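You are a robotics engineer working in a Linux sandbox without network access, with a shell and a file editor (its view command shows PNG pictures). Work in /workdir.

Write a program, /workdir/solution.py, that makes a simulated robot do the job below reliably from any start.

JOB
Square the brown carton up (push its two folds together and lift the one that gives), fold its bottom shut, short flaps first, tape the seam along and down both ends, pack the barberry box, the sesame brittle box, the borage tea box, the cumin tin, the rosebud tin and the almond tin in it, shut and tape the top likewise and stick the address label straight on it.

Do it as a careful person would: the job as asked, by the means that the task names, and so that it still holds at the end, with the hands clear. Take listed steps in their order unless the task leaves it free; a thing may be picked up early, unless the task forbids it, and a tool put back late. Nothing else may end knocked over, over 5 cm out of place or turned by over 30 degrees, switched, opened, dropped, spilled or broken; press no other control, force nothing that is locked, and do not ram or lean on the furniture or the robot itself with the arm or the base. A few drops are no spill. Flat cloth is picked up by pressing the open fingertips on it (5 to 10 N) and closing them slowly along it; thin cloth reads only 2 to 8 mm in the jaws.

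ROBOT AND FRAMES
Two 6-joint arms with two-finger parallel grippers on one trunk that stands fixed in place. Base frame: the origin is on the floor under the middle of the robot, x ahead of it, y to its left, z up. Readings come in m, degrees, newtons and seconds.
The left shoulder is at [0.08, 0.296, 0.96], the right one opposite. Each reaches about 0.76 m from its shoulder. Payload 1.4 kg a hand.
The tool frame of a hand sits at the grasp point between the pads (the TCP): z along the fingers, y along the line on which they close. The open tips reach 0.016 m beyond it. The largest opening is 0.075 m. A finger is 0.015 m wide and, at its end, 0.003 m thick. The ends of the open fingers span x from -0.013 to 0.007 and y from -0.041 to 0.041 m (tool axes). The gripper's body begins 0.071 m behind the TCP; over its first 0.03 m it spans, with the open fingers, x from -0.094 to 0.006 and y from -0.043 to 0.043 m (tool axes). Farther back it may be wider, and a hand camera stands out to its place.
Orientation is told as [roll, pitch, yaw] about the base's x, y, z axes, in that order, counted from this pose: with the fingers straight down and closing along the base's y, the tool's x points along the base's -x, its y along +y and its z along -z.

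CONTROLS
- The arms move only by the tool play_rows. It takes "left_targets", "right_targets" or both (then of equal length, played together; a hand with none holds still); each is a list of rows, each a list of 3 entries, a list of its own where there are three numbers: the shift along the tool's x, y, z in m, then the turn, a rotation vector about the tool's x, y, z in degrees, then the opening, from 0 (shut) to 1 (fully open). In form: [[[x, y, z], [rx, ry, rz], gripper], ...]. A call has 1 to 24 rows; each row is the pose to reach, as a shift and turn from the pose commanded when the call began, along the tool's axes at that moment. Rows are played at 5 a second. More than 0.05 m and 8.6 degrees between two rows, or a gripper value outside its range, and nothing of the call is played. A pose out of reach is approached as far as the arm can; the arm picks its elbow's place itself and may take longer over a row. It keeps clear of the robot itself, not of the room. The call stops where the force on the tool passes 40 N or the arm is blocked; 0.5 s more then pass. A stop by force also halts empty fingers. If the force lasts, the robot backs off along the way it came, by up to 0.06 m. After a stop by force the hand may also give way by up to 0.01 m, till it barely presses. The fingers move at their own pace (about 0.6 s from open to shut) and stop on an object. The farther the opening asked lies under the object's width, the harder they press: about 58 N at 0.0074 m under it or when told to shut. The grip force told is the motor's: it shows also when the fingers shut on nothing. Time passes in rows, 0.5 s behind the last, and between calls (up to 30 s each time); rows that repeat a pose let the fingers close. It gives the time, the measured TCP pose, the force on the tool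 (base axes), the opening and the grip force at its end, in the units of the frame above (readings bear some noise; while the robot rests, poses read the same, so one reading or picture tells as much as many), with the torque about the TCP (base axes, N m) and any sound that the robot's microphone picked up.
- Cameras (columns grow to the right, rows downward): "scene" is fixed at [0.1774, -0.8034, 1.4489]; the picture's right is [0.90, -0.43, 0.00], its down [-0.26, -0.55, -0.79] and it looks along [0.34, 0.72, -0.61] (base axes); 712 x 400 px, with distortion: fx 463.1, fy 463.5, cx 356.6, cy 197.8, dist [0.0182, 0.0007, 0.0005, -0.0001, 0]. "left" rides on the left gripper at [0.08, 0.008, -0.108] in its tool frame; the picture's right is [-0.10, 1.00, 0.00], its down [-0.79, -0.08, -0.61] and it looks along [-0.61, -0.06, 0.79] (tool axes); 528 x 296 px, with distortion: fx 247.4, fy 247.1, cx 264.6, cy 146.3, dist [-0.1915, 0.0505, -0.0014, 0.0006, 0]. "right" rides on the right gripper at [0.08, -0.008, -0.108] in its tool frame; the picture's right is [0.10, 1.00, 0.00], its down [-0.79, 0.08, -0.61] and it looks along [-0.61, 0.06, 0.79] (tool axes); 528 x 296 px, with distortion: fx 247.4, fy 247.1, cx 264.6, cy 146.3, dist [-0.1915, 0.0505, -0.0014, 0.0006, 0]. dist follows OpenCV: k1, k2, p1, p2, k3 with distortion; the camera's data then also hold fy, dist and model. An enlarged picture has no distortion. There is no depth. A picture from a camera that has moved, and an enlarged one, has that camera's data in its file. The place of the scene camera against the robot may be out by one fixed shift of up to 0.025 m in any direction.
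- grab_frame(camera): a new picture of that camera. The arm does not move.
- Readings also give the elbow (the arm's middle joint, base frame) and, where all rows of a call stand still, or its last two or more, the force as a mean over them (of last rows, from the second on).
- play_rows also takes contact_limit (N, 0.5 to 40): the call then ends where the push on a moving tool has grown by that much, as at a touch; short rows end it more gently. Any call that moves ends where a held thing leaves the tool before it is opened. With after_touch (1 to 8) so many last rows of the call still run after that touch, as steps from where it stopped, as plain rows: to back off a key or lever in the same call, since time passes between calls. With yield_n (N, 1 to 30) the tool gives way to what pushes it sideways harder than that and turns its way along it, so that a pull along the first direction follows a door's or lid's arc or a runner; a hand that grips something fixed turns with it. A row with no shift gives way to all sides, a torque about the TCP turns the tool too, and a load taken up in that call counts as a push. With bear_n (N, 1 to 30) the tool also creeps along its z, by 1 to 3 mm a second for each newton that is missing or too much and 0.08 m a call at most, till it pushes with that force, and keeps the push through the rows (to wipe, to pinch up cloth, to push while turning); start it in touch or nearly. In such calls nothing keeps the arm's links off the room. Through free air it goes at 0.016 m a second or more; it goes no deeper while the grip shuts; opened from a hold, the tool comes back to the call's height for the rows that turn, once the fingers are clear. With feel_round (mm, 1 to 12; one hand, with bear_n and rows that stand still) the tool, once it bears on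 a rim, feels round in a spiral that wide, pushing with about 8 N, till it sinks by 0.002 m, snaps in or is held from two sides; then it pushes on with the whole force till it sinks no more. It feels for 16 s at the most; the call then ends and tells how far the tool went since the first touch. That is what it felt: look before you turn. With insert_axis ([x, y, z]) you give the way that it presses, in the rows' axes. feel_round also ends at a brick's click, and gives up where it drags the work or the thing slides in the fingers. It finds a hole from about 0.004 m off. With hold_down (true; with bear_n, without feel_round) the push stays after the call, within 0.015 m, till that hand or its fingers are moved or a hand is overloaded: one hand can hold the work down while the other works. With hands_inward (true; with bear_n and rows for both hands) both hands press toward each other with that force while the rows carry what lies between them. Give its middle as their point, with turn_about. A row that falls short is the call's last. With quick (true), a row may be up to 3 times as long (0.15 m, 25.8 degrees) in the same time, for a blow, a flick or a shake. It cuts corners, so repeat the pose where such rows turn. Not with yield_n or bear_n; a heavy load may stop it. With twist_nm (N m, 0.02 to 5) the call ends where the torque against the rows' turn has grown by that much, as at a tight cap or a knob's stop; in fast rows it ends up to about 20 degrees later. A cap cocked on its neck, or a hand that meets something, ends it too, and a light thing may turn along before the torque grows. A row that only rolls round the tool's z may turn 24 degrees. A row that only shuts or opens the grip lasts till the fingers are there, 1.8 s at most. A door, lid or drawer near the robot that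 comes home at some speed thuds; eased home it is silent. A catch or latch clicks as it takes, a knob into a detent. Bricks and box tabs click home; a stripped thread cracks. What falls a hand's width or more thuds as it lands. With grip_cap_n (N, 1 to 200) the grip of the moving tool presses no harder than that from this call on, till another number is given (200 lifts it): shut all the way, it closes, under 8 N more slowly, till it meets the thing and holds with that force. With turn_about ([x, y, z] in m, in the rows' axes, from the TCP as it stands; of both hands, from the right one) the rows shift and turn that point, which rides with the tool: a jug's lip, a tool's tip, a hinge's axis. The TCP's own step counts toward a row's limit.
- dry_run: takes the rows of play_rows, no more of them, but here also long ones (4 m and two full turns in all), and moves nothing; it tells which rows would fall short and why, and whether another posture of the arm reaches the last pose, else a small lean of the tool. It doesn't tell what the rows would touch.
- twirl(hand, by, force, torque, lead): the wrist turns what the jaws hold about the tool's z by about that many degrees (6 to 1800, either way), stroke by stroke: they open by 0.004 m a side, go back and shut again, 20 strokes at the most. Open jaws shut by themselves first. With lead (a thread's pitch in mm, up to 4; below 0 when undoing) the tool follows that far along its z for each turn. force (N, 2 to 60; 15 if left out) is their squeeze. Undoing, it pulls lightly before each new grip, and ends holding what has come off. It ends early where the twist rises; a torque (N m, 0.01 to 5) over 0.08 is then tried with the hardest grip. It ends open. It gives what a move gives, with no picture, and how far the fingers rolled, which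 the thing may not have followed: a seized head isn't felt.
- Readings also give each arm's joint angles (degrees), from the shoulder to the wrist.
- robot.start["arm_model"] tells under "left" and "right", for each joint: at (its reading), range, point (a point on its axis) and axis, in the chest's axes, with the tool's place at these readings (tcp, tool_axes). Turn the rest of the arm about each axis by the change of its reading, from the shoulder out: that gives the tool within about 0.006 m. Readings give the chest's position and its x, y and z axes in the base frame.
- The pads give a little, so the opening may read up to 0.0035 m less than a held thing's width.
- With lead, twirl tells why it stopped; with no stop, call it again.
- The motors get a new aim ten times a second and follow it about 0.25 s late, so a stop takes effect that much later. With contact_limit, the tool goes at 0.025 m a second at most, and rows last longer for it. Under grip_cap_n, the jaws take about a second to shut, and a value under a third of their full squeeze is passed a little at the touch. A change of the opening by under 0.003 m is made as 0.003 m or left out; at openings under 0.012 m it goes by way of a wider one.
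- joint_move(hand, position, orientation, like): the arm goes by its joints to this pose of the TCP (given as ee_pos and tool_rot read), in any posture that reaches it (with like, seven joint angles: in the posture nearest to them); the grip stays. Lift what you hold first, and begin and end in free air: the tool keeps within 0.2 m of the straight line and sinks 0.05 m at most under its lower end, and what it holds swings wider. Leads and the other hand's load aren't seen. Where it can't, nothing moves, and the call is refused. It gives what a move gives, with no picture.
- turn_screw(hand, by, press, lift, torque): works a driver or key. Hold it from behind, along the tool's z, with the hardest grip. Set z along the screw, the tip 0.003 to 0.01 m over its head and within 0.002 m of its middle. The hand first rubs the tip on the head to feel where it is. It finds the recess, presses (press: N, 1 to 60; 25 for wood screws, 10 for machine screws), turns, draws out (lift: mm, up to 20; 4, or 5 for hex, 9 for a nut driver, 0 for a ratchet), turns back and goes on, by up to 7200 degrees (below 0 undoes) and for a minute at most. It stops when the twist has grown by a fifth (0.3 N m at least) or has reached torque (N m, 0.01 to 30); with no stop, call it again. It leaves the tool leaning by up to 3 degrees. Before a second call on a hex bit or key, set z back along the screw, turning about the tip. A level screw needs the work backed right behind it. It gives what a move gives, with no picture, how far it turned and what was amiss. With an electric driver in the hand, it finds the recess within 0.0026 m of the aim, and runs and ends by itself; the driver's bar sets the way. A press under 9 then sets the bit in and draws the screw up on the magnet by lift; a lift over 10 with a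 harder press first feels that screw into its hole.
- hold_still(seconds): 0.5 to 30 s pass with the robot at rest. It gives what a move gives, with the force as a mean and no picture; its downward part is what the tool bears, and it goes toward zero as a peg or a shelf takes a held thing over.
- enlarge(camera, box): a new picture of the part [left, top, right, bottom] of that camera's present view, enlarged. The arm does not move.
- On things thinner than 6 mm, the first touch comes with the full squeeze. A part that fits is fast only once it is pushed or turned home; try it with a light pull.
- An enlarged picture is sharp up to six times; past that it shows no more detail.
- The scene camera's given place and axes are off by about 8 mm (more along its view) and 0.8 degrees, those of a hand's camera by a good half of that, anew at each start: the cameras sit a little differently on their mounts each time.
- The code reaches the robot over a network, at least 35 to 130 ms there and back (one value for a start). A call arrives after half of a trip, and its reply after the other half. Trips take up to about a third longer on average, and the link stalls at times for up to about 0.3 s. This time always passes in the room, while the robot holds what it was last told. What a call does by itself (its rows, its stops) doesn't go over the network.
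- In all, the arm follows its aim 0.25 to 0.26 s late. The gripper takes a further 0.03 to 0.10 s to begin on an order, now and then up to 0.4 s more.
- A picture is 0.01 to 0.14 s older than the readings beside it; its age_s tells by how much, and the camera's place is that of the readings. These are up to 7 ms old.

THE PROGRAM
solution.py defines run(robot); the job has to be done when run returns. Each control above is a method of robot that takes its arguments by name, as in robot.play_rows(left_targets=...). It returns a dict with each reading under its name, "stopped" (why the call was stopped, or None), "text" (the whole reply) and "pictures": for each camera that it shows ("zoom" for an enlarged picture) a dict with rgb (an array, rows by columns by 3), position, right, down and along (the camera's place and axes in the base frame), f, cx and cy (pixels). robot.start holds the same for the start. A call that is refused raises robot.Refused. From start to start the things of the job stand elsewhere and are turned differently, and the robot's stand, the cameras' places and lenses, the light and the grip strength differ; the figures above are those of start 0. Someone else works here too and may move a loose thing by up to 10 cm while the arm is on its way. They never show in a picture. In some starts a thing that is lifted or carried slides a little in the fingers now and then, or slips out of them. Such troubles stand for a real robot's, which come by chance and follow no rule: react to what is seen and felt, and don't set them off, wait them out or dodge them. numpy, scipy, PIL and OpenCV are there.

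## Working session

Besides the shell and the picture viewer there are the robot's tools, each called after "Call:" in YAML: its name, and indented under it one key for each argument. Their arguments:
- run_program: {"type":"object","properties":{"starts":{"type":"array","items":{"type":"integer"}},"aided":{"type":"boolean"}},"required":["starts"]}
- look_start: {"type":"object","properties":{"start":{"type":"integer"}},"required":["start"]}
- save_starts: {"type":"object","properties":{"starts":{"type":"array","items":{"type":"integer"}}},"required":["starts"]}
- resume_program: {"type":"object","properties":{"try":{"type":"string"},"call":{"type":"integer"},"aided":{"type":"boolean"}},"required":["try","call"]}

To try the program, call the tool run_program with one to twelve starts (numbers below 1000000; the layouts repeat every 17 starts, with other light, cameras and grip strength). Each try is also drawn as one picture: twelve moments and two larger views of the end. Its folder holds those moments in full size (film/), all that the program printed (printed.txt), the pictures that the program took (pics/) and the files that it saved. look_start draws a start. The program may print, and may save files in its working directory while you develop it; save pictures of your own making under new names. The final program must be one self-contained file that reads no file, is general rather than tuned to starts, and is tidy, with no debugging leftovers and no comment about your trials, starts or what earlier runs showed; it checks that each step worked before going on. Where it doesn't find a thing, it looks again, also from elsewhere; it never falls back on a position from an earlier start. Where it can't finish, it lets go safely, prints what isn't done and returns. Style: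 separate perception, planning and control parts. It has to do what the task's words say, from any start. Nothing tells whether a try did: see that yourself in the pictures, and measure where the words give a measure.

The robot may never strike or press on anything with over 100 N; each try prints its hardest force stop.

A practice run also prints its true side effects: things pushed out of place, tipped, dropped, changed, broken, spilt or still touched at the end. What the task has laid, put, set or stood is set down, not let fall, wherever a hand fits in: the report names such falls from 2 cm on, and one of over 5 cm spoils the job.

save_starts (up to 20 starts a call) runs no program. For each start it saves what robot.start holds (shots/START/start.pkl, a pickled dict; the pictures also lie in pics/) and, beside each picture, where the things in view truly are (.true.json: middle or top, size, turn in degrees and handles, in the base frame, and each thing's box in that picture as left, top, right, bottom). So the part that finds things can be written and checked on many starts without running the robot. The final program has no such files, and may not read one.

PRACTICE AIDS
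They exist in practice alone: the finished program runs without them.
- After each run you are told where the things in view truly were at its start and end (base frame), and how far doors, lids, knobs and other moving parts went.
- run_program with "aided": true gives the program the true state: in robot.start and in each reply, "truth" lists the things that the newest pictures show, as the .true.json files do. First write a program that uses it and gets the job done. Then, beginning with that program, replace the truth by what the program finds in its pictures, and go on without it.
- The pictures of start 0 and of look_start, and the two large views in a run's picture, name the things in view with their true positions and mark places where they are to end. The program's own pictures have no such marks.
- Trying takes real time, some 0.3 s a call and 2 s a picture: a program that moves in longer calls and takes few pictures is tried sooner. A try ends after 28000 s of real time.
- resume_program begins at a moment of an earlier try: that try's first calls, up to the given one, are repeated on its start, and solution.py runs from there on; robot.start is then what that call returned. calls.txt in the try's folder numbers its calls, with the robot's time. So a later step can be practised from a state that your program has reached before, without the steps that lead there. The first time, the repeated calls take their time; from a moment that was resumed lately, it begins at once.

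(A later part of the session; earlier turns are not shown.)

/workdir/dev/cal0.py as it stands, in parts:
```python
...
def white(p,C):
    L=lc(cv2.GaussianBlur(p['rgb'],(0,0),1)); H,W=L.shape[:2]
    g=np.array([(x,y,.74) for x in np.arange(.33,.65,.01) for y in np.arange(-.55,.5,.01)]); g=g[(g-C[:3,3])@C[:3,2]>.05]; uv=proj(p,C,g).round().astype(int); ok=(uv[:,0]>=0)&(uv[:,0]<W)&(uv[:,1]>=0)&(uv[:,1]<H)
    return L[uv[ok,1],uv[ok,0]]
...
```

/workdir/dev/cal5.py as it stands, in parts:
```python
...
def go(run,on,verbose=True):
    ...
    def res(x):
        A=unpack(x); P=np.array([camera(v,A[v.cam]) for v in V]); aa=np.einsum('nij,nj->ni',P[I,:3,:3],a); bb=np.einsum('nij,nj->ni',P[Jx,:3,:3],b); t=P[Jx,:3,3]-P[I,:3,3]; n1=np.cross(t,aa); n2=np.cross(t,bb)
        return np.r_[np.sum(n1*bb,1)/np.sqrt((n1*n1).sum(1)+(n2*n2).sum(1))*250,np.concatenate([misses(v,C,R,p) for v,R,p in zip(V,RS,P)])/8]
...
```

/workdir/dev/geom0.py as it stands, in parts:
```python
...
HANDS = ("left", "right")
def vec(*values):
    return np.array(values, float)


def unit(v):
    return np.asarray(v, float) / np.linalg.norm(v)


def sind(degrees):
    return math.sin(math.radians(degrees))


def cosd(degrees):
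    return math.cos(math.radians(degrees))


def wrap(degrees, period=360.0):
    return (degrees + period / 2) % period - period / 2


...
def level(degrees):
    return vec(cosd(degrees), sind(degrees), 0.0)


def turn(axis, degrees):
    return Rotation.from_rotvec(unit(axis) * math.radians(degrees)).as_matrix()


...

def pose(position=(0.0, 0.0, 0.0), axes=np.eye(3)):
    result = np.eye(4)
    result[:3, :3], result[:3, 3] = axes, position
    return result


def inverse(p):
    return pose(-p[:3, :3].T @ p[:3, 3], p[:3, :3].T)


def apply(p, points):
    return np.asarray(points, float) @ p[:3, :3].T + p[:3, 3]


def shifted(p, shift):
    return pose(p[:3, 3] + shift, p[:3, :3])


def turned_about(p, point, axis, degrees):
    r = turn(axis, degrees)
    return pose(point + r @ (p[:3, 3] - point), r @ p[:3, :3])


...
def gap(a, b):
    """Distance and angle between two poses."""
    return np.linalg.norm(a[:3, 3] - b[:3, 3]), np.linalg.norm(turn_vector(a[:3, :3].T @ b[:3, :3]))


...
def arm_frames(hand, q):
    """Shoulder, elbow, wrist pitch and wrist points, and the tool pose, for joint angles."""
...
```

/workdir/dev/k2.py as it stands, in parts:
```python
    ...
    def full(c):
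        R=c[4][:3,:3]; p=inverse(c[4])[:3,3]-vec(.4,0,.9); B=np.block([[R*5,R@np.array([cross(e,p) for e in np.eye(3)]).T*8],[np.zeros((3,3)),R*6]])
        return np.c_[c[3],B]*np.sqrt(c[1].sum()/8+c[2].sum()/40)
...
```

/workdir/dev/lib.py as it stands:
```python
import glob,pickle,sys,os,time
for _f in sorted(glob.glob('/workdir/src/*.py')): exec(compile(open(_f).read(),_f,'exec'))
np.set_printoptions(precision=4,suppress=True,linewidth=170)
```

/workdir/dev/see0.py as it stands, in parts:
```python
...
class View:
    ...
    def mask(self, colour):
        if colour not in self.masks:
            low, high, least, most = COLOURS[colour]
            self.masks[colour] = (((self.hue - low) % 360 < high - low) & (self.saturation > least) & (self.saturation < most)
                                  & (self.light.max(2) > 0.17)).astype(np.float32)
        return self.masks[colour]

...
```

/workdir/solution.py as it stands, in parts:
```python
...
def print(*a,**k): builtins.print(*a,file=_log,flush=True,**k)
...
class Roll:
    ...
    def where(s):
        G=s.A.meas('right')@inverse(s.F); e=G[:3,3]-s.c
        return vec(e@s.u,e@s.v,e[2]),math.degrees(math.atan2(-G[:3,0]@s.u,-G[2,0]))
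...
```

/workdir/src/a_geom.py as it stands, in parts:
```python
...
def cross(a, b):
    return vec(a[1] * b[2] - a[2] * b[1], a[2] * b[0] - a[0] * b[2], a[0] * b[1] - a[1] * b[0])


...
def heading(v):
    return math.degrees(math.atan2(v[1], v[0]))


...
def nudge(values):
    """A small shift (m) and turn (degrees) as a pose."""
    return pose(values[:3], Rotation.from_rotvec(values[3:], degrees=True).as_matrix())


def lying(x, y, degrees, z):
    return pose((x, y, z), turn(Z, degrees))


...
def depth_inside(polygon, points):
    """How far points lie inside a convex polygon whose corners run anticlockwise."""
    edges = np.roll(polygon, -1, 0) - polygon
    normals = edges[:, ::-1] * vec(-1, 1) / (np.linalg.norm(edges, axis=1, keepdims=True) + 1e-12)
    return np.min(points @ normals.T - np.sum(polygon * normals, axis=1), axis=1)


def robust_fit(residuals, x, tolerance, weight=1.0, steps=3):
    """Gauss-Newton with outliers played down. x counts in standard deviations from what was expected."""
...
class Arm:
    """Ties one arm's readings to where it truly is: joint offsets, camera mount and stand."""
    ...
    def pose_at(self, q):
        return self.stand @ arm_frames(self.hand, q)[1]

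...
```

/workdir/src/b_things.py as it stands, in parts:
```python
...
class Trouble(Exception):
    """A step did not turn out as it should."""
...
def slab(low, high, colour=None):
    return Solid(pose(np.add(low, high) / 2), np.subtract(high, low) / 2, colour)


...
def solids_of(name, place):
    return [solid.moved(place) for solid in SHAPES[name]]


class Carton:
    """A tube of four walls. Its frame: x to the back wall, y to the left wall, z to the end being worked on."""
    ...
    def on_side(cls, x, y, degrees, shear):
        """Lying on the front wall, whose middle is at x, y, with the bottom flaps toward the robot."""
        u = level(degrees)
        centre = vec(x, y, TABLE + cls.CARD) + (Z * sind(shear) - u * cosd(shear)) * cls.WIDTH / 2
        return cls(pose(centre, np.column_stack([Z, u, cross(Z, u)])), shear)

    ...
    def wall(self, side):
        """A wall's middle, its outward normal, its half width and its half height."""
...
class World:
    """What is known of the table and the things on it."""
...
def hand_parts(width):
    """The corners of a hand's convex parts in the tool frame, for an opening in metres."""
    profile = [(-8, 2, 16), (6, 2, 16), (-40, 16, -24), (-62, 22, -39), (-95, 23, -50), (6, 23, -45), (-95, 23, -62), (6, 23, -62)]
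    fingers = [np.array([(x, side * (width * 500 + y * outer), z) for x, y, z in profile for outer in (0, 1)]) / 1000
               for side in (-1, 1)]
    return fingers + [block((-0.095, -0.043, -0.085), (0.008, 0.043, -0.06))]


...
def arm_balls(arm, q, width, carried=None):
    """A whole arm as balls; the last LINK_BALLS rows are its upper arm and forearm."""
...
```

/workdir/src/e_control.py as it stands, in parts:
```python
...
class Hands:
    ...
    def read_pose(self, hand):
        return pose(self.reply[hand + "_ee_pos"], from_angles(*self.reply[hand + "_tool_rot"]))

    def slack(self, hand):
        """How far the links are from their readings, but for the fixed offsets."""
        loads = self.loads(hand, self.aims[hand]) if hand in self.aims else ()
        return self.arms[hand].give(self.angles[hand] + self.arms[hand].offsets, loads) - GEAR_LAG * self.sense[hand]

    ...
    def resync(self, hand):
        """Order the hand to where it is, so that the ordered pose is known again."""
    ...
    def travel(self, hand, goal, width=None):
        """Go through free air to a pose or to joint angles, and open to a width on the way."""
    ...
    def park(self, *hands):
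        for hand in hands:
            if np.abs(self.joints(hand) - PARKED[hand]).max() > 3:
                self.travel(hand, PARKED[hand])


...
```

```bash
cd /workdir && cat > src/c_see.py <<'E'


# ======================================================================================
# Perception: pictures, outlines, and the fitting of shapes to them
# ======================================================================================

# Hue from and to, least and most saturation, least and most brightness; all against the table's colour.
COLOURS = {
    "table": (0, 360, 0, 0.075, 0.35, 9), "white": (75, 140, 0.075, 0.3, 0.62, 9), "slate": (95, 150, 0.2, 0.62, 0.1, 0.55),
    "red": (-14, 16, 0.55, 9, 0.17, 9), "pink": (17, 48, 0.28, 0.9, 0.2, 9), "purple": (54, 92, 0.33, 9, 0.17, 9),
    "blue": (108, 155, 0.45, 9, 0.2, 9), "green": (172, 245, 0.2, 9, 0.17, 9), "yellow": (-92, -70, 0.5, 9, 0.17, 9),
    "orange": (-70, -45, 0.52, 9, 0.17, 9), "brown": (-68, -32, 0.13, 0.52, 0.15, 9),
}
COLOUR_BIT = {name: 1 << k for k, name in enumerate(COLOURS)}
EDGE_BIAS = 0.001  # coloured outlines show about this much inside the true ones


def sample(image, pixels, how=cv2.INTER_NEAREST):
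    pixels = np.clip(pixels, -9, 9999).astype(np.float32)
    return cv2.remap(image, pixels[..., 0], pixels[..., 1], how, borderMode=cv2.BORDER_REPLICATE)


class View:
    """One picture, the place of its camera, and the parts of the robot that may hide things in it."""

    def __init__(self, camera, picture):
        self.camera, self.rgb = camera, picture["rgb"]
        self.size = vec(self.rgb.shape[1], self.rgb.shape[0])
        self.focal, self.middle = vec(picture["f"], picture.get("fy", picture["f"])), vec(picture["cx"], picture["cy"])
        self.lens = np.asarray(picture.get("dist", np.zeros(5)), float)
        axes = np.column_stack([picture["right"], picture["down"], picture["along"]])
        self.place = self.told = pose(picture["position"], Rotation.from_matrix(axes).as_matrix())
        self.screens, self.open = [], np.ones(self.rgb.shape[:2], np.uint8)
        self.joints = self.mount = self.white = self.classes = None

    def develop(self, white):
        """Sort the pixels by colour."""
        self.white = white.astype(np.float32)
        light = cv2.GaussianBlur((self.rgb.astype(np.float32) + 4) / self.white, (0, 0), 0.7)
        red, green, blue = np.moveaxis(np.log(light), 2, 0)
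        hue, saturation, bright = np.degrees(np.arctan2(blue - green, red - green)), np.hypot(blue - green, red - green), light.max(2)
        self.classes = np.zeros(hue.shape, np.uint16)
        for name, (first, last, pale, deep, dark, light) in COLOURS.items():
            fits = ((hue - first) % 360 < last - first) & (saturation >= pale) & (saturation < deep) & (bright > dark) & (bright < light)
            self.classes[fits] |= COLOUR_BIT[name]

    def screen(self, parts):
        """Note convex parts, each given by its corners, that hide what lies behind them."""
        self.screens, hidden = [], np.zeros(self.rgb.shape[:2], np.uint8)
        for corners in parts:
            depths = self.local(corners)[:, 2]
            if depths.min() > 0.01:
                order, flat = self.hull(corners)
                self.screens.append((flat, depths.min()))
                ring = np.vstack([corners[order] + (corners[np.roll(order, -1)] - corners[order]) * k for k in (0, 0.3, 0.6)])
                cv2.fillConvexPoly(hidden, cv2.convexHull(np.clip(self.project(ring), -3000, 3000).astype(np.int32)), 1)
        self.open = 1 - cv2.dilate(hidden, np.ones((13, 13), np.uint8))

    def local(self, points, place=None):
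        place = self.place if place is None else place
        return (np.atleast_2d(points) - place[:3, 3]) @ place[:3, :3]

    def project(self, points, place=None):
        local = self.local(points, place)
        x, y = local[:, :2].T / np.maximum(local[:, 2], 0.005)
        k1, k2, p1, p2 = self.lens[:4]
        r = x * x + y * y
        scale = 1 + k1 * r + k2 * r * r
        bent = np.column_stack([x * scale + 2 * p1 * x * y + p2 * (r + 2 * x * x), y * scale + p1 * (r + 2 * y * y) + 2 * p2 * x * y])
        return bent * self.focal + self.middle

    def directions(self, pixels):
        """Unit rays through pixels, in the camera's axes."""
        flat = cv2.undistortPoints(((pixels - self.middle) / self.focal)[:, None], np.eye(3), self.lens)[:, 0]
        rays = np.column_stack([flat, np.ones(len(flat))])
        return rays / np.linalg.norm(rays, axis=1, keepdims=True)

    def within(self, pixels, border=0):
        return np.all((pixels >= border) & (pixels <= self.size - 1 - border), axis=1)

    def hull(self, corners):
        local = self.local(corners)
        flat = local[:, :2] / np.maximum(local[:, 2:], 0.005)
        order = cv2.convexHull(flat.astype(np.float32), returnPoints=False)[:, 0]
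        return order, flat[order]

    def shows(self, points, *colours):
        """For each point: whether it is in open view, and whether its pixel has one of the colours."""
        pixels = self.project(points)
        seen = self.within(pixels, 1) & (self.local(points)[:, 2] > 0.03)
        column, row = np.where(seen[:, None], np.rint(pixels), 0).astype(int).T
        seen &= self.open[row, column] > 0
        return seen, seen & (self.classes[row, column] & sum(COLOUR_BIT[c] for c in colours) > 0)


def table_colour(views):
    """The colour of the bare table in one camera's pictures."""
    grid = np.array([(x, y, TABLE) for x in np.arange(0.33, 0.65, 0.015) for y in np.arange(-0.55, 0.55, 0.015)])
    found = []
    for view in views:
        pixels = view.project(grid)
        column, row = pixels[view.within(pixels) & (view.local(grid)[:, 2] > 0.05)].astype(int).T
        found.append(cv2.blur(view.rgb, (3, 3))[row, column][view.open[row, column] > 0])
    logs = np.log(np.vstack(found) + 4.0)
    return np.exp(np.median(logs[logs.mean(1) > np.percentile(logs.mean(1), 50)], axis=0))


def corners_of(solids):
    return np.vstack([s.corners(EDGE_BIAS * (s.colour not in ("brown", "white"))) for s in solids])


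def outline(view, solids, reach, others=()):
    """Seek the solids' outline within reach pixels. Rows: corner, corner, share, normal (2), where found, whether found."""
    corners = corners_of(solids)
    ends = np.cumsum([len(UNIT_DRUM if s.round else UNIT_BLOCK) for s in solids])
    groups = np.split(np.arange(len(corners)), ends[:-1])
    bodies = [corners[group] for group in groups] + [s.corners() for s in others]
    colours = [s.colour for s in solids] + [s.colour for s in others]
    hulls, depths = [view.hull(body) for body in bodies], [view.local(body)[:, 2] for body in bodies]
    rows, pixel = [np.zeros((0, 7))], 1 / view.focal[0]
    for k, (group, (order, flat)) in enumerate(zip(groups, hulls)):
        if colours[k] is None or depths[k].min() < 0.02 or len(order) < 3:
            continue
        lengths = np.linalg.norm(np.roll(flat, -1, 0) - flat, axis=1) / pixel
        stops = np.cumsum(lengths)
        marks = np.arange(1, stops[-1], max(4, stops[-1] / 120))
        edge = np.searchsorted(stops, marks)
        share = 1 - (stops[edge] - marks) / lengths[edge]
        a, b = group[order[edge]], group[np.roll(order, -1)[edge]]
        points = corners[a] + (corners[b] - corners[a]) * share[:, None]
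        pixels, local = view.project(points), view.local(points)
        along = view.project(points + (corners[b] - corners[a]) * 1e-3) - pixels
        normals = along[:, ::-1] * vec(1, -1) / (np.linalg.norm(along, axis=1, keepdims=True) + 1e-12)
        at, keep = local[:, :2] / local[:, 2:], view.within(pixels, 4)
        for j, (_, other) in enumerate(hulls):
            if j != k and len(other) > 2 and depths[j].min() > 0.01 and keep.any():
                if colours[j] == colours[k]:
                    keep &= (depth_inside(other, at + normals * 0.7 * pixel) < 0) & (depth_inside(other, at + normals * 6 * pixel) < 0)
                else:
                    keep &= (depth_inside(other, at) < -2 * pixel) | (local[:, 2] < depths[j].mean())
        for other, depth in view.screens:
            if len(other) > 2 and keep.any():
                keep &= (depth_inside(other, at) < -5 * pixel) | (local[:, 2] < depth)
        if keep.any():
            rows.append(np.column_stack([a[keep], b[keep], share[keep], normals[keep],
                                         *find_edges(view, colours[k], pixels[keep], normals[keep], reach)]))
    return np.vstack(rows)


def find_edges(view, colour, pixels, normals, reach):
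    """Where a colour ends along each normal, as a coordinate along that normal, and whether it does."""
    steps = np.arange(-reach - 4, reach + 5)
    lines = pixels[:, None] + normals[:, None] * steps[:, None]
    inside = (sample(view.classes, lines) & COLOUR_BIT[colour] > 0).astype(float)
    score = ndimage.correlate1d(inside, vec(1, 1, 1, 0, -1, -1, -1) / 3, axis=1)[:, 4:-4]
    best, row = np.argmax(score - 0.3 * np.abs(steps[4:-4]) / reach, axis=1), np.arange(len(pixels))
    red, green, blue = np.moveaxis(sample(view.rgb, lines, cv2.INTER_LINEAR) / view.white, 2, 0)
    hue = sum(COLOURS[colour][:2]) / 2
    tint = blue if colour == "white" else (red - green) * cosd(hue) + (blue - green) * sind(hue)
    near = ndimage.gaussian_filter1d(tint, 0.7, axis=1)[row[:, None], best[:, None] + np.arange(1, 8)]
    fall = np.maximum(near[:, :-1] - near[:, 1:], 0) ** 2 + 1e-9
    edge = pixels + normals * (best - reach + fall @ np.arange(-2.5, 3) / fall.sum(1))[:, None]
    return np.sum(edge * normals, axis=1), (score[row, best] > 0.6) & view.within(edge, 3)


def misses(view, corners, rows, place=None):
    """How far an outline lies from its edges in the picture, in milliradians."""
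    a, b = corners[rows[:, 0].astype(int)], corners[rows[:, 1].astype(int)]
    pixels = view.project(a + (b - a) * rows[:, 2:3], place)
    return (np.sum(pixels * rows[:, 3:5], axis=1) - rows[:, 5]) * 1000 / view.focal[0]


class Fit:
    """A shape, solids(values), fitted to its outline in some views. spread is how far the guess may be off."""

    def __init__(self, solids, guess, spread, views, reaches=(0.03, 0.015, 0.008, 0.005), others=()):
        guess, spread = np.asarray(guess, float), np.asarray(spread, float)
        x = np.zeros(len(guess))
        ranges = [max(0.1, np.linalg.norm(view.local(corners_of(solids(guess)).mean(0)))) for view in views]
        for reach in reaches:
            shape = solids(guess + x * spread)
            rows = [outline(view, shape, int(np.clip(reach / far * view.focal[0], 3, 60)), others) for view, far in zip(views, ranges)]
            found = [r[r[:, 6] > 0] for r in rows]

            def residuals(y):
                corners = corners_of(solids(guess + y * spread))
                return np.concatenate([misses(view, corners, r) * far for view, r, far in zip(views, found, ranges)])

            x, doubt = robust_fit(residuals, x, reach * 300, weight=0.05)
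        self.values, self.doubt = guess + x * spread, doubt * spread
        self.count = int(np.sum(np.abs(residuals(x)) < 3))
        self.share = self.count / max(1, sum(map(len, rows)))

    def good(self, share=0.55, count=25):
        return self.share >= share and self.count >= count


def shift_and_turn(place, values):
    return turned_about(shifted(place, vec(values[0], values[1], 0)), place[:3, 3] + vec(values[0], values[1], 0), Z, values[2])


def fit_thing(name, place, views, spread=(0.02, 0.02, 20), others=(), **options):
    """Fit a thing that rests on a level surface; gives its place and the fit."""
    fit = Fit(lambda values: solids_of(name, shift_and_turn(place, values)), np.zeros(3), spread, views, others=others, **options)
    return shift_and_turn(place, fit.values), fit


# ======================================================================================
# Perception: finding things on the table
# ======================================================================================

CELL = 0.005
GRID = np.stack(np.meshgrid(np.arange(0.12, 0.95, CELL), np.arange(-0.85, 0.85, CELL), indexing="ij"), -1)


def votes(views, z, *colours, doubt=0.7):
    """For each cell of a level grid: the share of the views that show one of the colours there."""
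    points = np.column_stack([GRID.reshape(-1, 2), np.full(GRID[..., 0].size, z)])
    seen, hits = np.sum([view.shows(points, *colours) for view in views], axis=0)
    return (hits / (seen + doubt)).reshape(GRID.shape[:2])


def cells_near(point, radius):
    return np.linalg.norm(GRID - point[:2], axis=2) < radius


def cells_in(polygon, margin=0.0):
    return depth_inside(polygon, GRID.reshape(-1, 2)).reshape(GRID.shape[:2]) > margin


def peak(shares, size):
    smooth = ndimage.uniform_filter(shares, round(size / CELL))
    return GRID[smooth > 0.97 * smooth.max()].mean(0), smooth.max()


def patch(mask, bridge=3):
    """The cells of the largest patch of a mask."""
    labels, count = ndimage.label(ndimage.binary_opening(ndimage.binary_closing(mask, iterations=bridge), iterations=2))
    return GRID[labels == 1 + np.argmax(np.bincount(labels.ravel())[1:])] if count else None


def rectangle(cells):
    """Middle and heading of the long side of the least rectangle round some cells."""
    middle, sides, degrees = cv2.minAreaRect(cells.astype(np.float32))
    return np.array(middle), degrees + 90 * (sides[0] < sides[1])


def find_table(views):
    cells = patch(votes(views, TABLE, "table", "brown") > 0.55)
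    if cells is None:
        raise Trouble("the table is not to be seen")
    return cv2.convexHull(cells.astype(np.float32))[:, 0].astype(float)


def best_fit(name, guesses, views, others=()):
    fits = [fit_thing(name, guess, views, others=others) for guess in guesses]
    place, fit = max(fits, key=lambda pair: pair[1].count, default=(None, None))
    return place if fit and fit.good(0.45) else None


def nearest_views(views, point, count=8):
    seeing = [view for view in views if view.shows(point[None], "table")[0][0]]
    return sorted(seeing, key=lambda view: np.linalg.norm(view.local(point)) / min(view.focal[0], 500))[:count] or views[:1]


def find_gun(views, area):
    roll, strength = peak(votes(views, TABLE + 0.05, "orange") * area, 0.09)
    red = votes(views, TABLE + 0.04, "red")
    reach = [cells_near(roll + apply(lying(0, 0, a, 0), vec(-0.23, 0.037, 0) - ROLL)[:2], 0.025) for a in range(0, 360, 6)]
    axes = turn(Z, 6 * np.argmax([red[cells].sum() for cells in reach]))
    guess = pose(np.r_[roll, TABLE + GUN_HEIGHT] - axes @ ROLL, axes)
    return best_fit(GUN, [guess], nearest_views(views, apply(guess, GUN_MIDDLE))) if strength > 0.1 else None


def find_good(name, views, area, others=()):
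    """The place of a box or tin that stands on the table, or None."""
    solid = GOODS[name]
    shares = votes(views, TABLE + solid.half[2], solid.colour) * area
    middle, strength = peak(shares, 0.045)
    if strength < 0.15:
        return None
    guesses = [lying(*middle, degrees, TABLE + solid.half[2]) for degrees in ((0,) if solid.round else (0, 45, 90, 135))]
    return best_fit(name, guesses, nearest_views(views, guesses[0][:3, 3]), others)


def find_label(views, area):
    feeder, strength = peak(votes(views, TABLE + 0.04, "slate", "white") * votes(views, TABLE + 0.005, "slate") * area, 0.08)
    cells = patch((votes(views, TABLE + LABEL_HEIGHT, "white") > 0.4) & cells_near(feeder, 0.12))
    if cells is None or strength < 0.05:
        return None
    middle, degrees = rectangle(cells)
    guess = lying(*middle, wrap(degrees, 180), TABLE + LABEL_HEIGHT)
    return best_fit(LABEL, [guess], nearest_views(views, guess[:3, 3]))


def fit_on_side(x, y, degrees, shear, views, spread=(0.02, 0.02, 8, 0.5), others=()):
    return Fit(lambda values: Carton.on_side(*values).solids(), (x, y, degrees, shear), spread, views, others=others)


def find_flat_carton(views, area):
    cells = patch((votes(views, TABLE + 0.008, "brown") > 0.5) & area)
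    if cells is None:
        return None
    middle, degrees = rectangle(cells)
    degrees = 90 + wrap(degrees - 90, 180)
    front = middle + level(degrees)[:2] * Carton.WIDTH / 2
    fit = fit_on_side(*front, degrees, 2, nearest_views(views, np.r_[middle, TABLE]))
    return Carton.on_side(*fit.values) if fit.good(0.45) else None


# ======================================================================================
# Perception: calibration of arms and cameras from features that several views share
# ======================================================================================

SCENE_SPREAD = vec(0.015, 0.015, 0.02, 0.8, 0.8, 0.8)


def features(view):
    detector = cv2.SIFT_create(900, 3, 0.015, 10, 1.4, True)
    points, descriptors = detector.detectAndCompute(cv2.cvtColor(view.rgb, cv2.COLOR_RGB2GRAY), view.open)
    if len(points) < 5:
        return None
    small = np.array([p.size < 8 for p in points])
    descriptors = np.sqrt(descriptors / descriptors.sum(1, keepdims=True))
    return view.directions(np.array([p.pt for p in points]))[small], descriptors[small]


class Matches:
    """Pairs of rays that show the same spot in two views."""

    def __init__(self, views):
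        found = [features(view) if view.camera in HANDS else None for view in views]
        rows = [np.zeros((0, 8))]
        for i, j in itertools.combinations([k for k, f in enumerate(found) if f and len(f[0]) > 4], 2):
            likeness = found[i][1] @ found[j][1].T
            mine, best = np.arange(len(likeness)), likeness.argmax(1)
            top, mutual = likeness[mine, best], likeness.argmax(0)[best] == mine
            likeness[mine, best] = 0
            sure = np.flatnonzero(mutual & (top > 0.85) & (1 - top < 0.6 * (1 - likeness.max(1))))
            if len(sure) >= 5 and gap(views[i].place, views[j].place)[0] > 0.04:
                sure = sure[::1 + len(sure) // 30]
                rows.append(np.column_stack([np.tile((i, j), (len(sure), 1)), found[i][0][sure], found[j][0][best[sure]]]))
        self.rows = np.vstack(rows)

    def rays(self, places):
        first, second = places[self.rows[:, 0].astype(int)], places[self.rows[:, 1].astype(int)]
        return (first[:, :3, 3], np.einsum("nij,nj->ni", first[:, :3, :3], self.rows[:, 2:5]),
                second[:, :3, 3], np.einsum("nij,nj->ni", second[:, :3, :3], self.rows[:, 5:]))

    def misses(self, places):
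        """By how many milliradians each pair of rays fails to meet."""
        p, a, q, b = self.rays(places)
        across_a, across_b = np.cross(q - p, a), np.cross(q - p, b)
        return np.sum(across_a * b, axis=1) / np.sqrt(np.sum(across_a ** 2 + across_b ** 2, axis=1)) * 1000

    def points(self, places):
        p, a, q, b = self.rays(places)
        normal = np.cross(a, b)
        spread = np.sum(normal ** 2, axis=1)
        far = np.sum(np.cross(q - p, b) * normal, axis=1) / (spread + 1e-9)
        return (p + a * far[:, None])[(np.abs(self.misses(places)) < 3) & (spread > 0.04) & (far > 0.1)]


class Calibration:
    """Both arms' errors and the scene camera's, as one vector."""

    def __init__(self, x=np.zeros(40)):
        self.x = x
        self.arms = {"left": Arm("left", x[:17]), "right": Arm("right", x[17:34])}
        self.scene = nudge(x[34:40] * SCENE_SPREAD)

    def tool(self, view):
        arm = self.arms[view.camera]
        return arm.pose_at(view.joints + arm.offsets)

    def place(self, view):
        if view.camera == "scene":
            return view.told @ self.scene
        return self.tool(view) @ view.mount @ self.arms[view.camera].mount

    def places(self, views):
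        return np.array([self.place(view) for view in views])

    def by_features(self, views, matches):
        x = self.x
        for tolerance in (40, 15, 5, 2):
            x, _ = robust_fit(lambda y: matches.misses(Calibration(y).places(views)), x, tolerance, weight=1 / (4 * tolerance ** 2))
        return Calibration(x)

    def by_outlines(self, views, matches, shapes, reach):
        """Refine with shapes known to rest on the table: pairs of (solids, the point that they turn about)."""
        def moved(y):
            steps = y[40:].reshape(-1, 3) * vec(0.01, 0.01, 5)
            return corners_of([s.moved(shift_and_turn(pose(point), step) @ pose(-point))
                               for (group, point), step in zip(shapes, steps) for s in group])

        def residuals(y):
            places, corners = Calibration(y[:40]).places(views), moved(y)
            return np.concatenate([matches.misses(places)] + [misses(v, corners, r, p) / 2 for v, r, p in zip(views, rows, places)])

        solids = [s for group, _ in shapes for s in group]
        rows = [outline(view, solids, round(reach * (view.focal[0] / 250 if view.camera == "scene" else 1))) for view in views]
        rows = [r[r[:, 6] > 0] for r in rows]
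        x, _ = robust_fit(residuals, np.r_[self.x, np.zeros(3 * len(shapes))], reach * 0.7, weight=0.1)
        return Calibration(x[:40])


def find_tall_things(points, table):
    """A box round the featured things that stand high at the back of the table."""
    high = points[(points[:, 2] > TABLE + 0.09) & (points[:, 2] < TABLE + 0.5) & (points[:, 0] > 0.55) & (points[:, 0] < 1.1)]
    high = high[depth_inside(table, high[:, :2]) > -0.05]
    if len(high) < 30:
        return []
    keep = np.ones(len(high), bool)
    for tolerance in (0.05, 0.02, 0.01, 0.005):
        middle = np.median(high[keep], axis=0)
        normal = np.linalg.svd(high[keep] - high[keep].mean(0), full_matrices=False)[2][2]
        keep = np.abs((high - middle) @ normal) <= max(tolerance, np.median(np.abs((high - middle) @ normal)))
    normal *= np.sign(normal[0])
    across = unit(cross(Z, normal))
    face = pose(high[keep].mean(0), np.column_stack([normal, across, cross(normal, across)]))
    low, top = np.percentile(apply(inverse(face), high[keep]), (0.5, 99.5), axis=0)
    return [slab((-0.008, low[1] - 0.05, -0.4), (0.2, top[1] + 0.05, top[2] + 0.04)).moved(face)]
E
cat > src/f_eyes.py <<'E'


# ======================================================================================
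# Looking: taking pictures, and the first survey
# ======================================================================================

# Postures high over the table that show all of it, and move every joint widely.
TOUR = {
    "left": [(32, -34, 157, 21, -50, 94), (23, 10, 151, -77, -53, 81), (-24, -42, 128, 59, 50, 93), (-25, -6, 128, 31, 58, 101),
             (-47, 0, 125, 27, 56, 97), (-46, 22, 108, 68, 71, 44), (-51, 9, 117, 23, 26, 12), (-55, 54, 47, 76, 39, -96),
             (-54, 22, 100, 55, 24, -102), (-34, -51, 124, 67, -9, -101), (-41, -49, 134, 64, 18, -84), (6, -2, 162, -28, -73, -101),
             (12, 33, 99, 67, -67, -59), (33, 35, 74, 60, -30, 32), (44, 22, 95, 53, -32, 56), (43, -4, 103, 67, -27, 43)],
    "right": [(-39, 22, 85, 77, 27, -34), (-41, 30, 83, 70, 52, -44), (-5, 37, 99, 28, 70, 89), (36, 16, 74, 67, 12, 108),
              (43, 4, 124, -24, -16, 105), (42, -42, 120, 76, -3, 72), (30, -31, 152, 10, 3, -41), (53, -5, 154, 11, -72, -83),
              (21, 15, 111, 51, -60, -78), (49, 33, 103, 57, -73, -66), (43, 10, 87, 77, -42, -70), (7, 30, 86, 51, 38, -83),
              (-38, 2, 151, -41, 72, -107), (-28, 25, 139, -69, 64, -76), (-6, -17, 136, 20, 8, 6), (-13, -47, 120, 74, 42, 58)],
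}


def arm_parts(arm, q, width):
    """The corners of the convex parts of an arm."""
    points, tool = arm_frames(arm.hand, q)
    ball = np.vstack([np.eye(3), -np.eye(3), UNIT_BLOCK / math.sqrt(3)]) * 1.1
    wrist = arm_balls(Arm(arm.hand), q, 0)[-LINK_BALLS - len(WRIST_BALLS):-LINK_BALLS]
    camera = apply(tool, [(-0.01, 0, -0.12), (0.092, 0, -0.115)])
    parts = [apply(tool, part) for part in hand_parts(width)]
    parts += [np.vstack([points[k] + ball * 0.045, points[k + 1] + ball * 0.045]) for k in (0, 1)]
    parts += [np.vstack([row[:3] + ball * row[3] for row in wrist] + [apply(tool, (-0.044, 0, -0.09)) + ball * 0.03]),
              np.vstack([camera[0] + ball * 0.008, camera[1] + ball * 0.008]), camera[1] + ball * 0.025]
    return [apply(arm.stand, part) for part in parts]


class Eyes:
    def __init__(self, hands):
        self.hands, self.calibration, self.white, self.overview = hands, Calibration(), {}, None

    def view(self, camera, box=None):
        robot, hands = self.hands.robot, self.hands
        reply = robot.grab_frame(camera=camera) if box is None else robot.enlarge(camera=camera, box=box)
        view = View(camera, reply["pictures"][camera if box is None else "zoom"])
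        view.robot = {hand: (hands.angles[hand] + hands.slack(hand), hands.width(hand)) for hand in HANDS}
        if camera in HANDS:
            view.joints, view.mount = view.robot[camera][0], inverse(hands.read_pose(camera)) @ view.told
        elif box is None:
            self.overview = view
        return self.finish(view)

    def finish(self, view):
        """Set a view's place, screens and colours by what is known now."""
        view.place = self.calibration.place(view)
        parts = []
        for hand, (q, width) in view.robot.items():
            arm = self.calibration.arms[hand]
            parts += arm_parts(arm, q + arm.offsets, width)[:3 if hand == view.camera else None]
        view.screen(parts)
        if view.classes is None and view.camera in self.white:
            view.develop(self.white[view.camera])
        return view

    def scene_at(self, point, radius):
        """The scene camera's view of what lies round a point, enlarged."""
        whole = self.finish(self.overview)
        middle, half = whole.project(point)[0], radius * whole.focal[0] / max(0.1, whole.local(point)[0, 2])
        half = np.minimum(whole.size * max(half / whole.size[1], 1 / 12), (whole.size - 1) / 2)
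        middle = np.clip(middle, half, whole.size - 1 - half)
        return self.view("scene", [int(v) for v in (*(middle - half), *(middle + half))])

    def tour(self):
        views = [self.view("scene")] + [self.scene_at(vec(0.45, y, TABLE), 0.2) for y in (-0.35, 0, 0.35)]
        for hand in HANDS:
            for posture in TOUR[hand]:
                self.hands.travel(hand, vec(*posture), 0)
                views.append(self.view(hand))
            self.hands.park(hand)
        return views

    def adopt(self, calibration, views):
        self.calibration = calibration
        self.hands.arms = calibration.arms
        for view in views:
            self.finish(view)

    def survey(self, views):
        """Calibrate on the tour's views and fill the world with what they show."""
        world, matches = self.hands.world, Matches(views)
        self.adopt(self.calibration.by_features(views, matches), views)
        self.white = {camera: table_colour([v for v in views if v.camera == camera]) for camera in HANDS + ("scene",)}
        close = [self.finish(view) for view in views if view.camera in HANDS]
        for reaches in ((10, 5), (4, 3), ()):
            world.outline = find_table(close)
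            self.find_all(close)
            shapes = [(solids_of(name, place), place[:3, 3]) for name, place in world.places.items() if name != LABEL]
            shapes += [(world.carton.solids(), world.carton.centre)] if world.carton else []
            for reach in reaches:
                self.adopt(self.calibration.by_outlines(views, matches, shapes, reach), views)
        world.fixed = [slab((world.outline[:, 0].min() - 0.01, -1, 0), (1.2, 1, TABLE))]
        world.fixed += find_tall_things(matches.points(self.calibration.places(views)), world.outline)
        if LABEL in world.places:
            world.fixed.append(slab((-0.03, -0.058, -LABEL_HEIGHT), (0.088, 0.058, -0.001)).moved(world.places[LABEL]))

    def find_all(self, views):
        """Look for every thing that is not known yet, and fit the others anew."""
        world = self.hands.world
        area = cells_in(world.outline, -0.02)
        world.carton = find_flat_carton(views, area)
        for name in (GUN, LABEL, *GOODS):
            if name == GUN:
                place = find_gun(views, area)
            elif name == LABEL:
                place = find_label(views, area)
            else:
                place = find_good(name, views, area, [s for n, p in world.places.items() if n != name for s in solids_of(n, p)])
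            if place is not None:
                world.places[name] = place
                for solid in solids_of(name, place)[:2] if name == GUN else ():
                    area &= ~cells_near(solid.place[:3, 3], solid.half.max() + 0.005)
E
cat > dev/harness.py <<'E'


# ---- development harness
import pickle, builtins, base64, zlib, traceback, time
np.set_printoptions(precision=4, suppress=True, linewidth=170)
_log = open('log.txt', 'w')
TRUTH = {}
class Proxy:
    def __init__(s, robot): s._r = robot; s.Refused = robot.Refused; s.start = robot.start; s.clock = robot.start.get('clock', 0); s.note(s.start)
    def note(s, r):
        for t in r.pop('truth', []): TRUTH[t['name']] = t
        s.clock = r.get('clock', s.clock); return r
    def __getattr__(s, n): return lambda **k: s.note(getattr(s._r, n)(**k))
    def __reduce__(s): return (int, ())
ROBOT = None
def log(*a): builtins.print(f'[{ROBOT.clock:.0f}]', *a, file=_log, flush=True)
def mm(v): return np.round(np.asarray(v) * 1000, 1)
def dump(x, name):
    import io
    class P(pickle.Pickler):
        def persistent_id(s, o): return o.__name__ if isinstance(o, type) and globals().get(o.__name__) is o and o.__module__ == __name__ else None
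    b = io.BytesIO(); P(b).dump(x); open(name, 'wb').write(b.getvalue())
def undump(data):
    import io
    class U(pickle.Unpickler):
        def persistent_load(s, n): return globals()[n]
    return U(io.BytesIO(data)).load()
E
cat > dev/x_tour.py <<'E'
def run(robot):
    global ROBOT; ROBOT=robot=Proxy(robot)
    H=Hands(robot,World()); E=Eyes(H)
    try:
        for h in HANDS: H.resync(h)
        H.park(*HANDS); t=time.time(); V=E.tour(); log(time.time()-t)
        dump((H,E,V,TRUTH),'tour.pkl')
    except Trouble: log(traceback.format_exc())
E
cat > dev/b.sh <<'E'
#!/bin/bash
cd /workdir; cat src/*.py dev/harness.py "$@" > solution.py; python3 -m py_compile solution.py
E
chmod +x dev/b.sh; dev/b.sh dev/x_tour.py
cat >> dev/lib.py <<'E'
exec(open('/workdir/dev/harness.py').read().replace("open('log.txt', 'w')","sys.stdout"))
def log(*a): print(*a)
def load(p): return undump(open(glob.glob(p)[0],'rb').read())
E
```

```text
(no output)
```

Call:
run_program:
  starts: [13]
  aided: true

```text
start 13: the program ran to its end; ended at 109 s after 75 calls; force stops 0; side effects: none; picture: runs/062_start13/film.png
truly, at the start (base frame, m): brown carton middle [0.398, 0.084, 0.742], turned -90.0 degrees; barberry box middle [0.627, 0.404, 0.758], turned -34.0 degrees; brown carton inside top [0.353, 0.084, 0.818], turned -90.0 degrees; sesame brittle box middle [0.387, 0.292, 0.755], turned 38.0 degrees; borage tea box middle [0.587, 0.266, 0.76], turned -62.0 degrees; cumin tin middle [0.424, 0.397, 0.759], turned -56.0 degrees; rosebud tin middle [0.282, 0.316, 0.76], turned 137.0 degrees; almond tin middle [0.305, 0.409, 0.76], turned -60.0 degrees; address label middle [0.558, -0.449, 0.815], turned -81.0 degrees; brown carton back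 bottom flap middle [0.308, -0.065, 0.751], turned to 0.0 degrees (shut 90.0, open 0.0); brown carton right bottom flap middle [0.311, -0.1, 0.744], turned to -0.0 degrees (shut 90.0, open 0.0); brown carton front bottom flap middle [0.309, 0.085, 0.742], turned to 0.0 degrees (shut 90.0, open 0.0); brown carton left bottom flap middle [0.313, 0.12, 0.748], turned to 0.0 degrees (shut 90.0, open 0.0); brown carton back wall middle [0.397, -0.066, 0.751], turned to 178.0 degrees (shut 90.0, open 0.0); brown carton right wall middle [0.396, -0.101, 0.744], turned to 2.0 degrees (shut 90.0, open 0.0); brown carton left wall middle [0.398, 0.119, 0.748], turned to 2.0 degrees (shut 90.0, open 0.0)
truly, at the end (base frame, m): brown carton middle [0.398, 0.084, 0.742], turned -90.0 degrees; barberry box middle [0.627, 0.404, 0.758], turned -34.0 degrees; brown carton inside top [0.353, 0.084, 0.818], turned -90.0 degrees; sesame brittle box middle [0.387, 0.292, 0.755], turned 38.0 degrees; borage tea box middle [0.587, 0.266, 0.76], turned -62.0 degrees; cumin tin middle [0.424, 0.397, 0.759], turned -56.0 degrees; rosebud tin middle [0.282, 0.316, 0.76], turned 137.0 degrees; almond tin middle [0.305, 0.409, 0.76], turned -60.0 degrees; address label middle [0.558, -0.449, 0.815], turned -81.0 degrees; red tape gun middle [0.457, -0.279, 0.769], turned -1.0 degrees
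truly, parts that move: brown carton back bottom flap turns from 90 (shut) to 0 (open) degrees: 0 at the start, 0 to 0 on the way, 0 at the end; brown carton right bottom flap turns from 90 (shut) to 0 (open) degrees: -0 at the start, -0 to -0 on the way, -0 at the end; brown carton front bottom flap turns from 90 (shut) to 0 (open) degrees: 0 at the start, 0 to 0 on the way, 0 at the end; brown carton left bottom flap turns from 90 (shut) to 0 (open) degrees: 0 at the start, 0 to 0 on the way, 0 at the end; brown carton back wall turns from 90 (shut) to 0 (open) degrees: 178 at the start, 178 to 178 on the way, 178 at the end; brown carton right wall turns from 90 (shut) to 0 (open) degrees: 2 at the start, 2 to 2 on the way, 2 at the end; brown carton left wall turns from 90 (shut) to 0 (open) degrees: 2 at the start, 2 to 2 on the way, 2 at the end; brown carton left top flap turns from 90 (shut) to 0 (open) degrees: 0 at the start, 0 to 0 on the way, 0 at the end
```

```bash
cd /workdir && cat runs/062*/log.txt; cat > dev/t_survey.py <<'E'
exec(open('/workdir/dev/lib.py').read())
def errs(W,T):
    out=[]
    for n in (*GOODS,GUN,LABEL,'carton'):
        t=T.get({GUN:'red tape gun','carton':'brown carton'}.get(n,n))
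        if n=='carton':
            if W.carton is None: out.append('carton MISSING'); continue
            p=W.carton.wall('front')[0]; y=heading(W.carton.u)-180
        elif n not in W.places: out.append(n[:4]+' MISSING'); continue
        else: P=W.places[n]; p=apply(P,(-.1425,.0515,0)) if n==GUN else P[:3,3]; y=heading(P[:3,0])-90*(n==LABEL)
        if t: out.append(f"{n[:4]} {mm(p-t['centre'])[0]:.1f},{mm(p-t['centre'])[1]:.1f}"+('' if 'tin' in n else f",{wrap(y-t['yaw'],180):.1f}d"))
    return ' | '.join(out)
for r in sys.argv[1:]:
    H,E,V,T=load(f'/workdir/runs/{r}/tour.pkl'); t=time.time(); E.survey(V); W=H.world
    print(r,f'{time.time()-t:.0f}s',errs(W,T)); print('   table',W.outline.min(0),W.outline.max(0),'card',[(s.place[:3,3].round(2),s.half.round(2)) for s in W.fixed[1:-1]])
    if len(sys.argv)==2:
        print((E.calibration.x[:34].reshape(2,17)*Arm.SPREAD*np.r_[np.ones(6),[1000]*3,1,1,1,[1000]*3,1,1]).round(1),E.calibration.x[34:])
    dump((H,E,V,T),f'/tmp/{r}.sv')
E
python3 dev/t_survey.py 062_start13
```

```text
[109] 102.585942029953bash:  8680 Segmentation fault         python3 dev/t_survey.py 062_start13
```

```bash
cd /workdir && python3 -X faulthandler dev/t_survey.py 062_start13 2>&1 | head -8; python3 -c "import cv2;print(cv2.__version__); print(cv2.SIFT_create.__doc__[:300])"
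```

```text
Fatal Python error: Segmentation fault

Current thread 0x00007f906f0af780 (most recent call first):
  File "/workdir/src/c_see.py", line 20 in sample
  File "/workdir/src/c_see.py", line 154 in find_edges
  File "/workdir/src/c_see.py", line 146 in outline
  File "/workdir/src/c_see.py", line 402 in by_outlines
  File "/workdir/src/f_eyes.py", line 95 in survey
4.12.0
SIFT_create([, nfeatures[, nOctaveLayers[, contrastThreshold[, edgeThreshold[, sigma[, enable_precise_upscale]]]]]]) -> retval
.   @param nfeatures The number of best features to retain. The features are ranked by their scores
.       (measured in SIFT algorithm as the local contrast)
.   
.       @
```

```bash
cd /workdir && sed -i 's/        close = \[self.finish(view) for view in views if view.camera in HANDS\]/        close = [view for view in map(self.finish, views) if view.camera in HANDS]/' src/f_eyes.py && python3 dev/t_survey.py 062_start13
```

```text
062_start13 15s barb 9.7,3.6,3.2d | sesa 6.4,1.3,0.4d | bora 5.5,2.5,-1.8d | cumi 7.5,2.6 | rose 6.3,1.5 | almo MISSING | tape MISSING | addr MISSING | cart 6.4,1.0,-0.5d
   table [ 0.135 -0.835] [0.93 0.83] card []
[[ 0.1  0.2  0.3 -2.1 -0.5 -1.7 -1.6 -7.3  2.8  0.2  0.  -0.3 -0.9  0.   0.4  0.8 -0.9]
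 [ 0.1  0.9  0.  -3.6 -0.6  0.3 -1.  -0.   1.8 -0.3 -0.1  0.3 -7.  -0.7 -5.6  0.7 -1.2]] [ 0.592   0.552   0.0092 -0.4987  0.6754  0.069 ]
```

```bash
cd /workdir && cat > /tmp/v.py <<'E'
exec(open('/workdir/dev/lib.py').read())
H,E,V,T=load(f'/tmp/{sys.argv[1]}.sv'); C=[v for v in V if v.camera in HANDS]; print(E.white)
def g(m): return cv2.resize((np.clip(m,0,1)*255).astype(np.uint8)[::-1,::-1],None,fx=1.5,fy=1.5)
ims=[g(votes(C,z,*c)) for z,c in((.74,('table','brown')),(.76,('blue',)),(.79,('orange',)),(.78,('red',)),(.815,('white',)),(.77,('slate',)))]
a=np.vstack([np.hstack(ims[:3]),np.hstack(ims[3:])]); a=np.dstack([a]*3)
pal=dict(table=(200,200,150),white=(255,255,255),slate=(60,80,110),red=(255,0,0),pink=(255,140,200),purple=(150,0,200),blue=(0,80,255),green=(0,200,0),yellow=(255,255,0),orange=(255,130,0),brown=(130,80,30))
def cl(v):
    im=np.zeros(v.rgb.shape,np.uint8)
    for n,c in pal.items(): im[v.classes&COLOUR_BIT[n]>0]=c
    im[v.open==0]//=3; return im
I=[C[int(i)] for i in sys.argv[2:]]
b=np.vstack([np.hstack([cv2.resize(f(v),(510,286)) for v in I]) for f in(lambda v:v.rgb,cl)])
cv2.imwrite('view/a.png',np.vstack([a,b])[:,:,::-1])
E
python3 /tmp/v.py 062_start13 13 16 17
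```

```text
{'left': array([168., 159., 134.]), 'right': array([167., 152., 130.]), 'scene': array([190., 180., 155.])}
```

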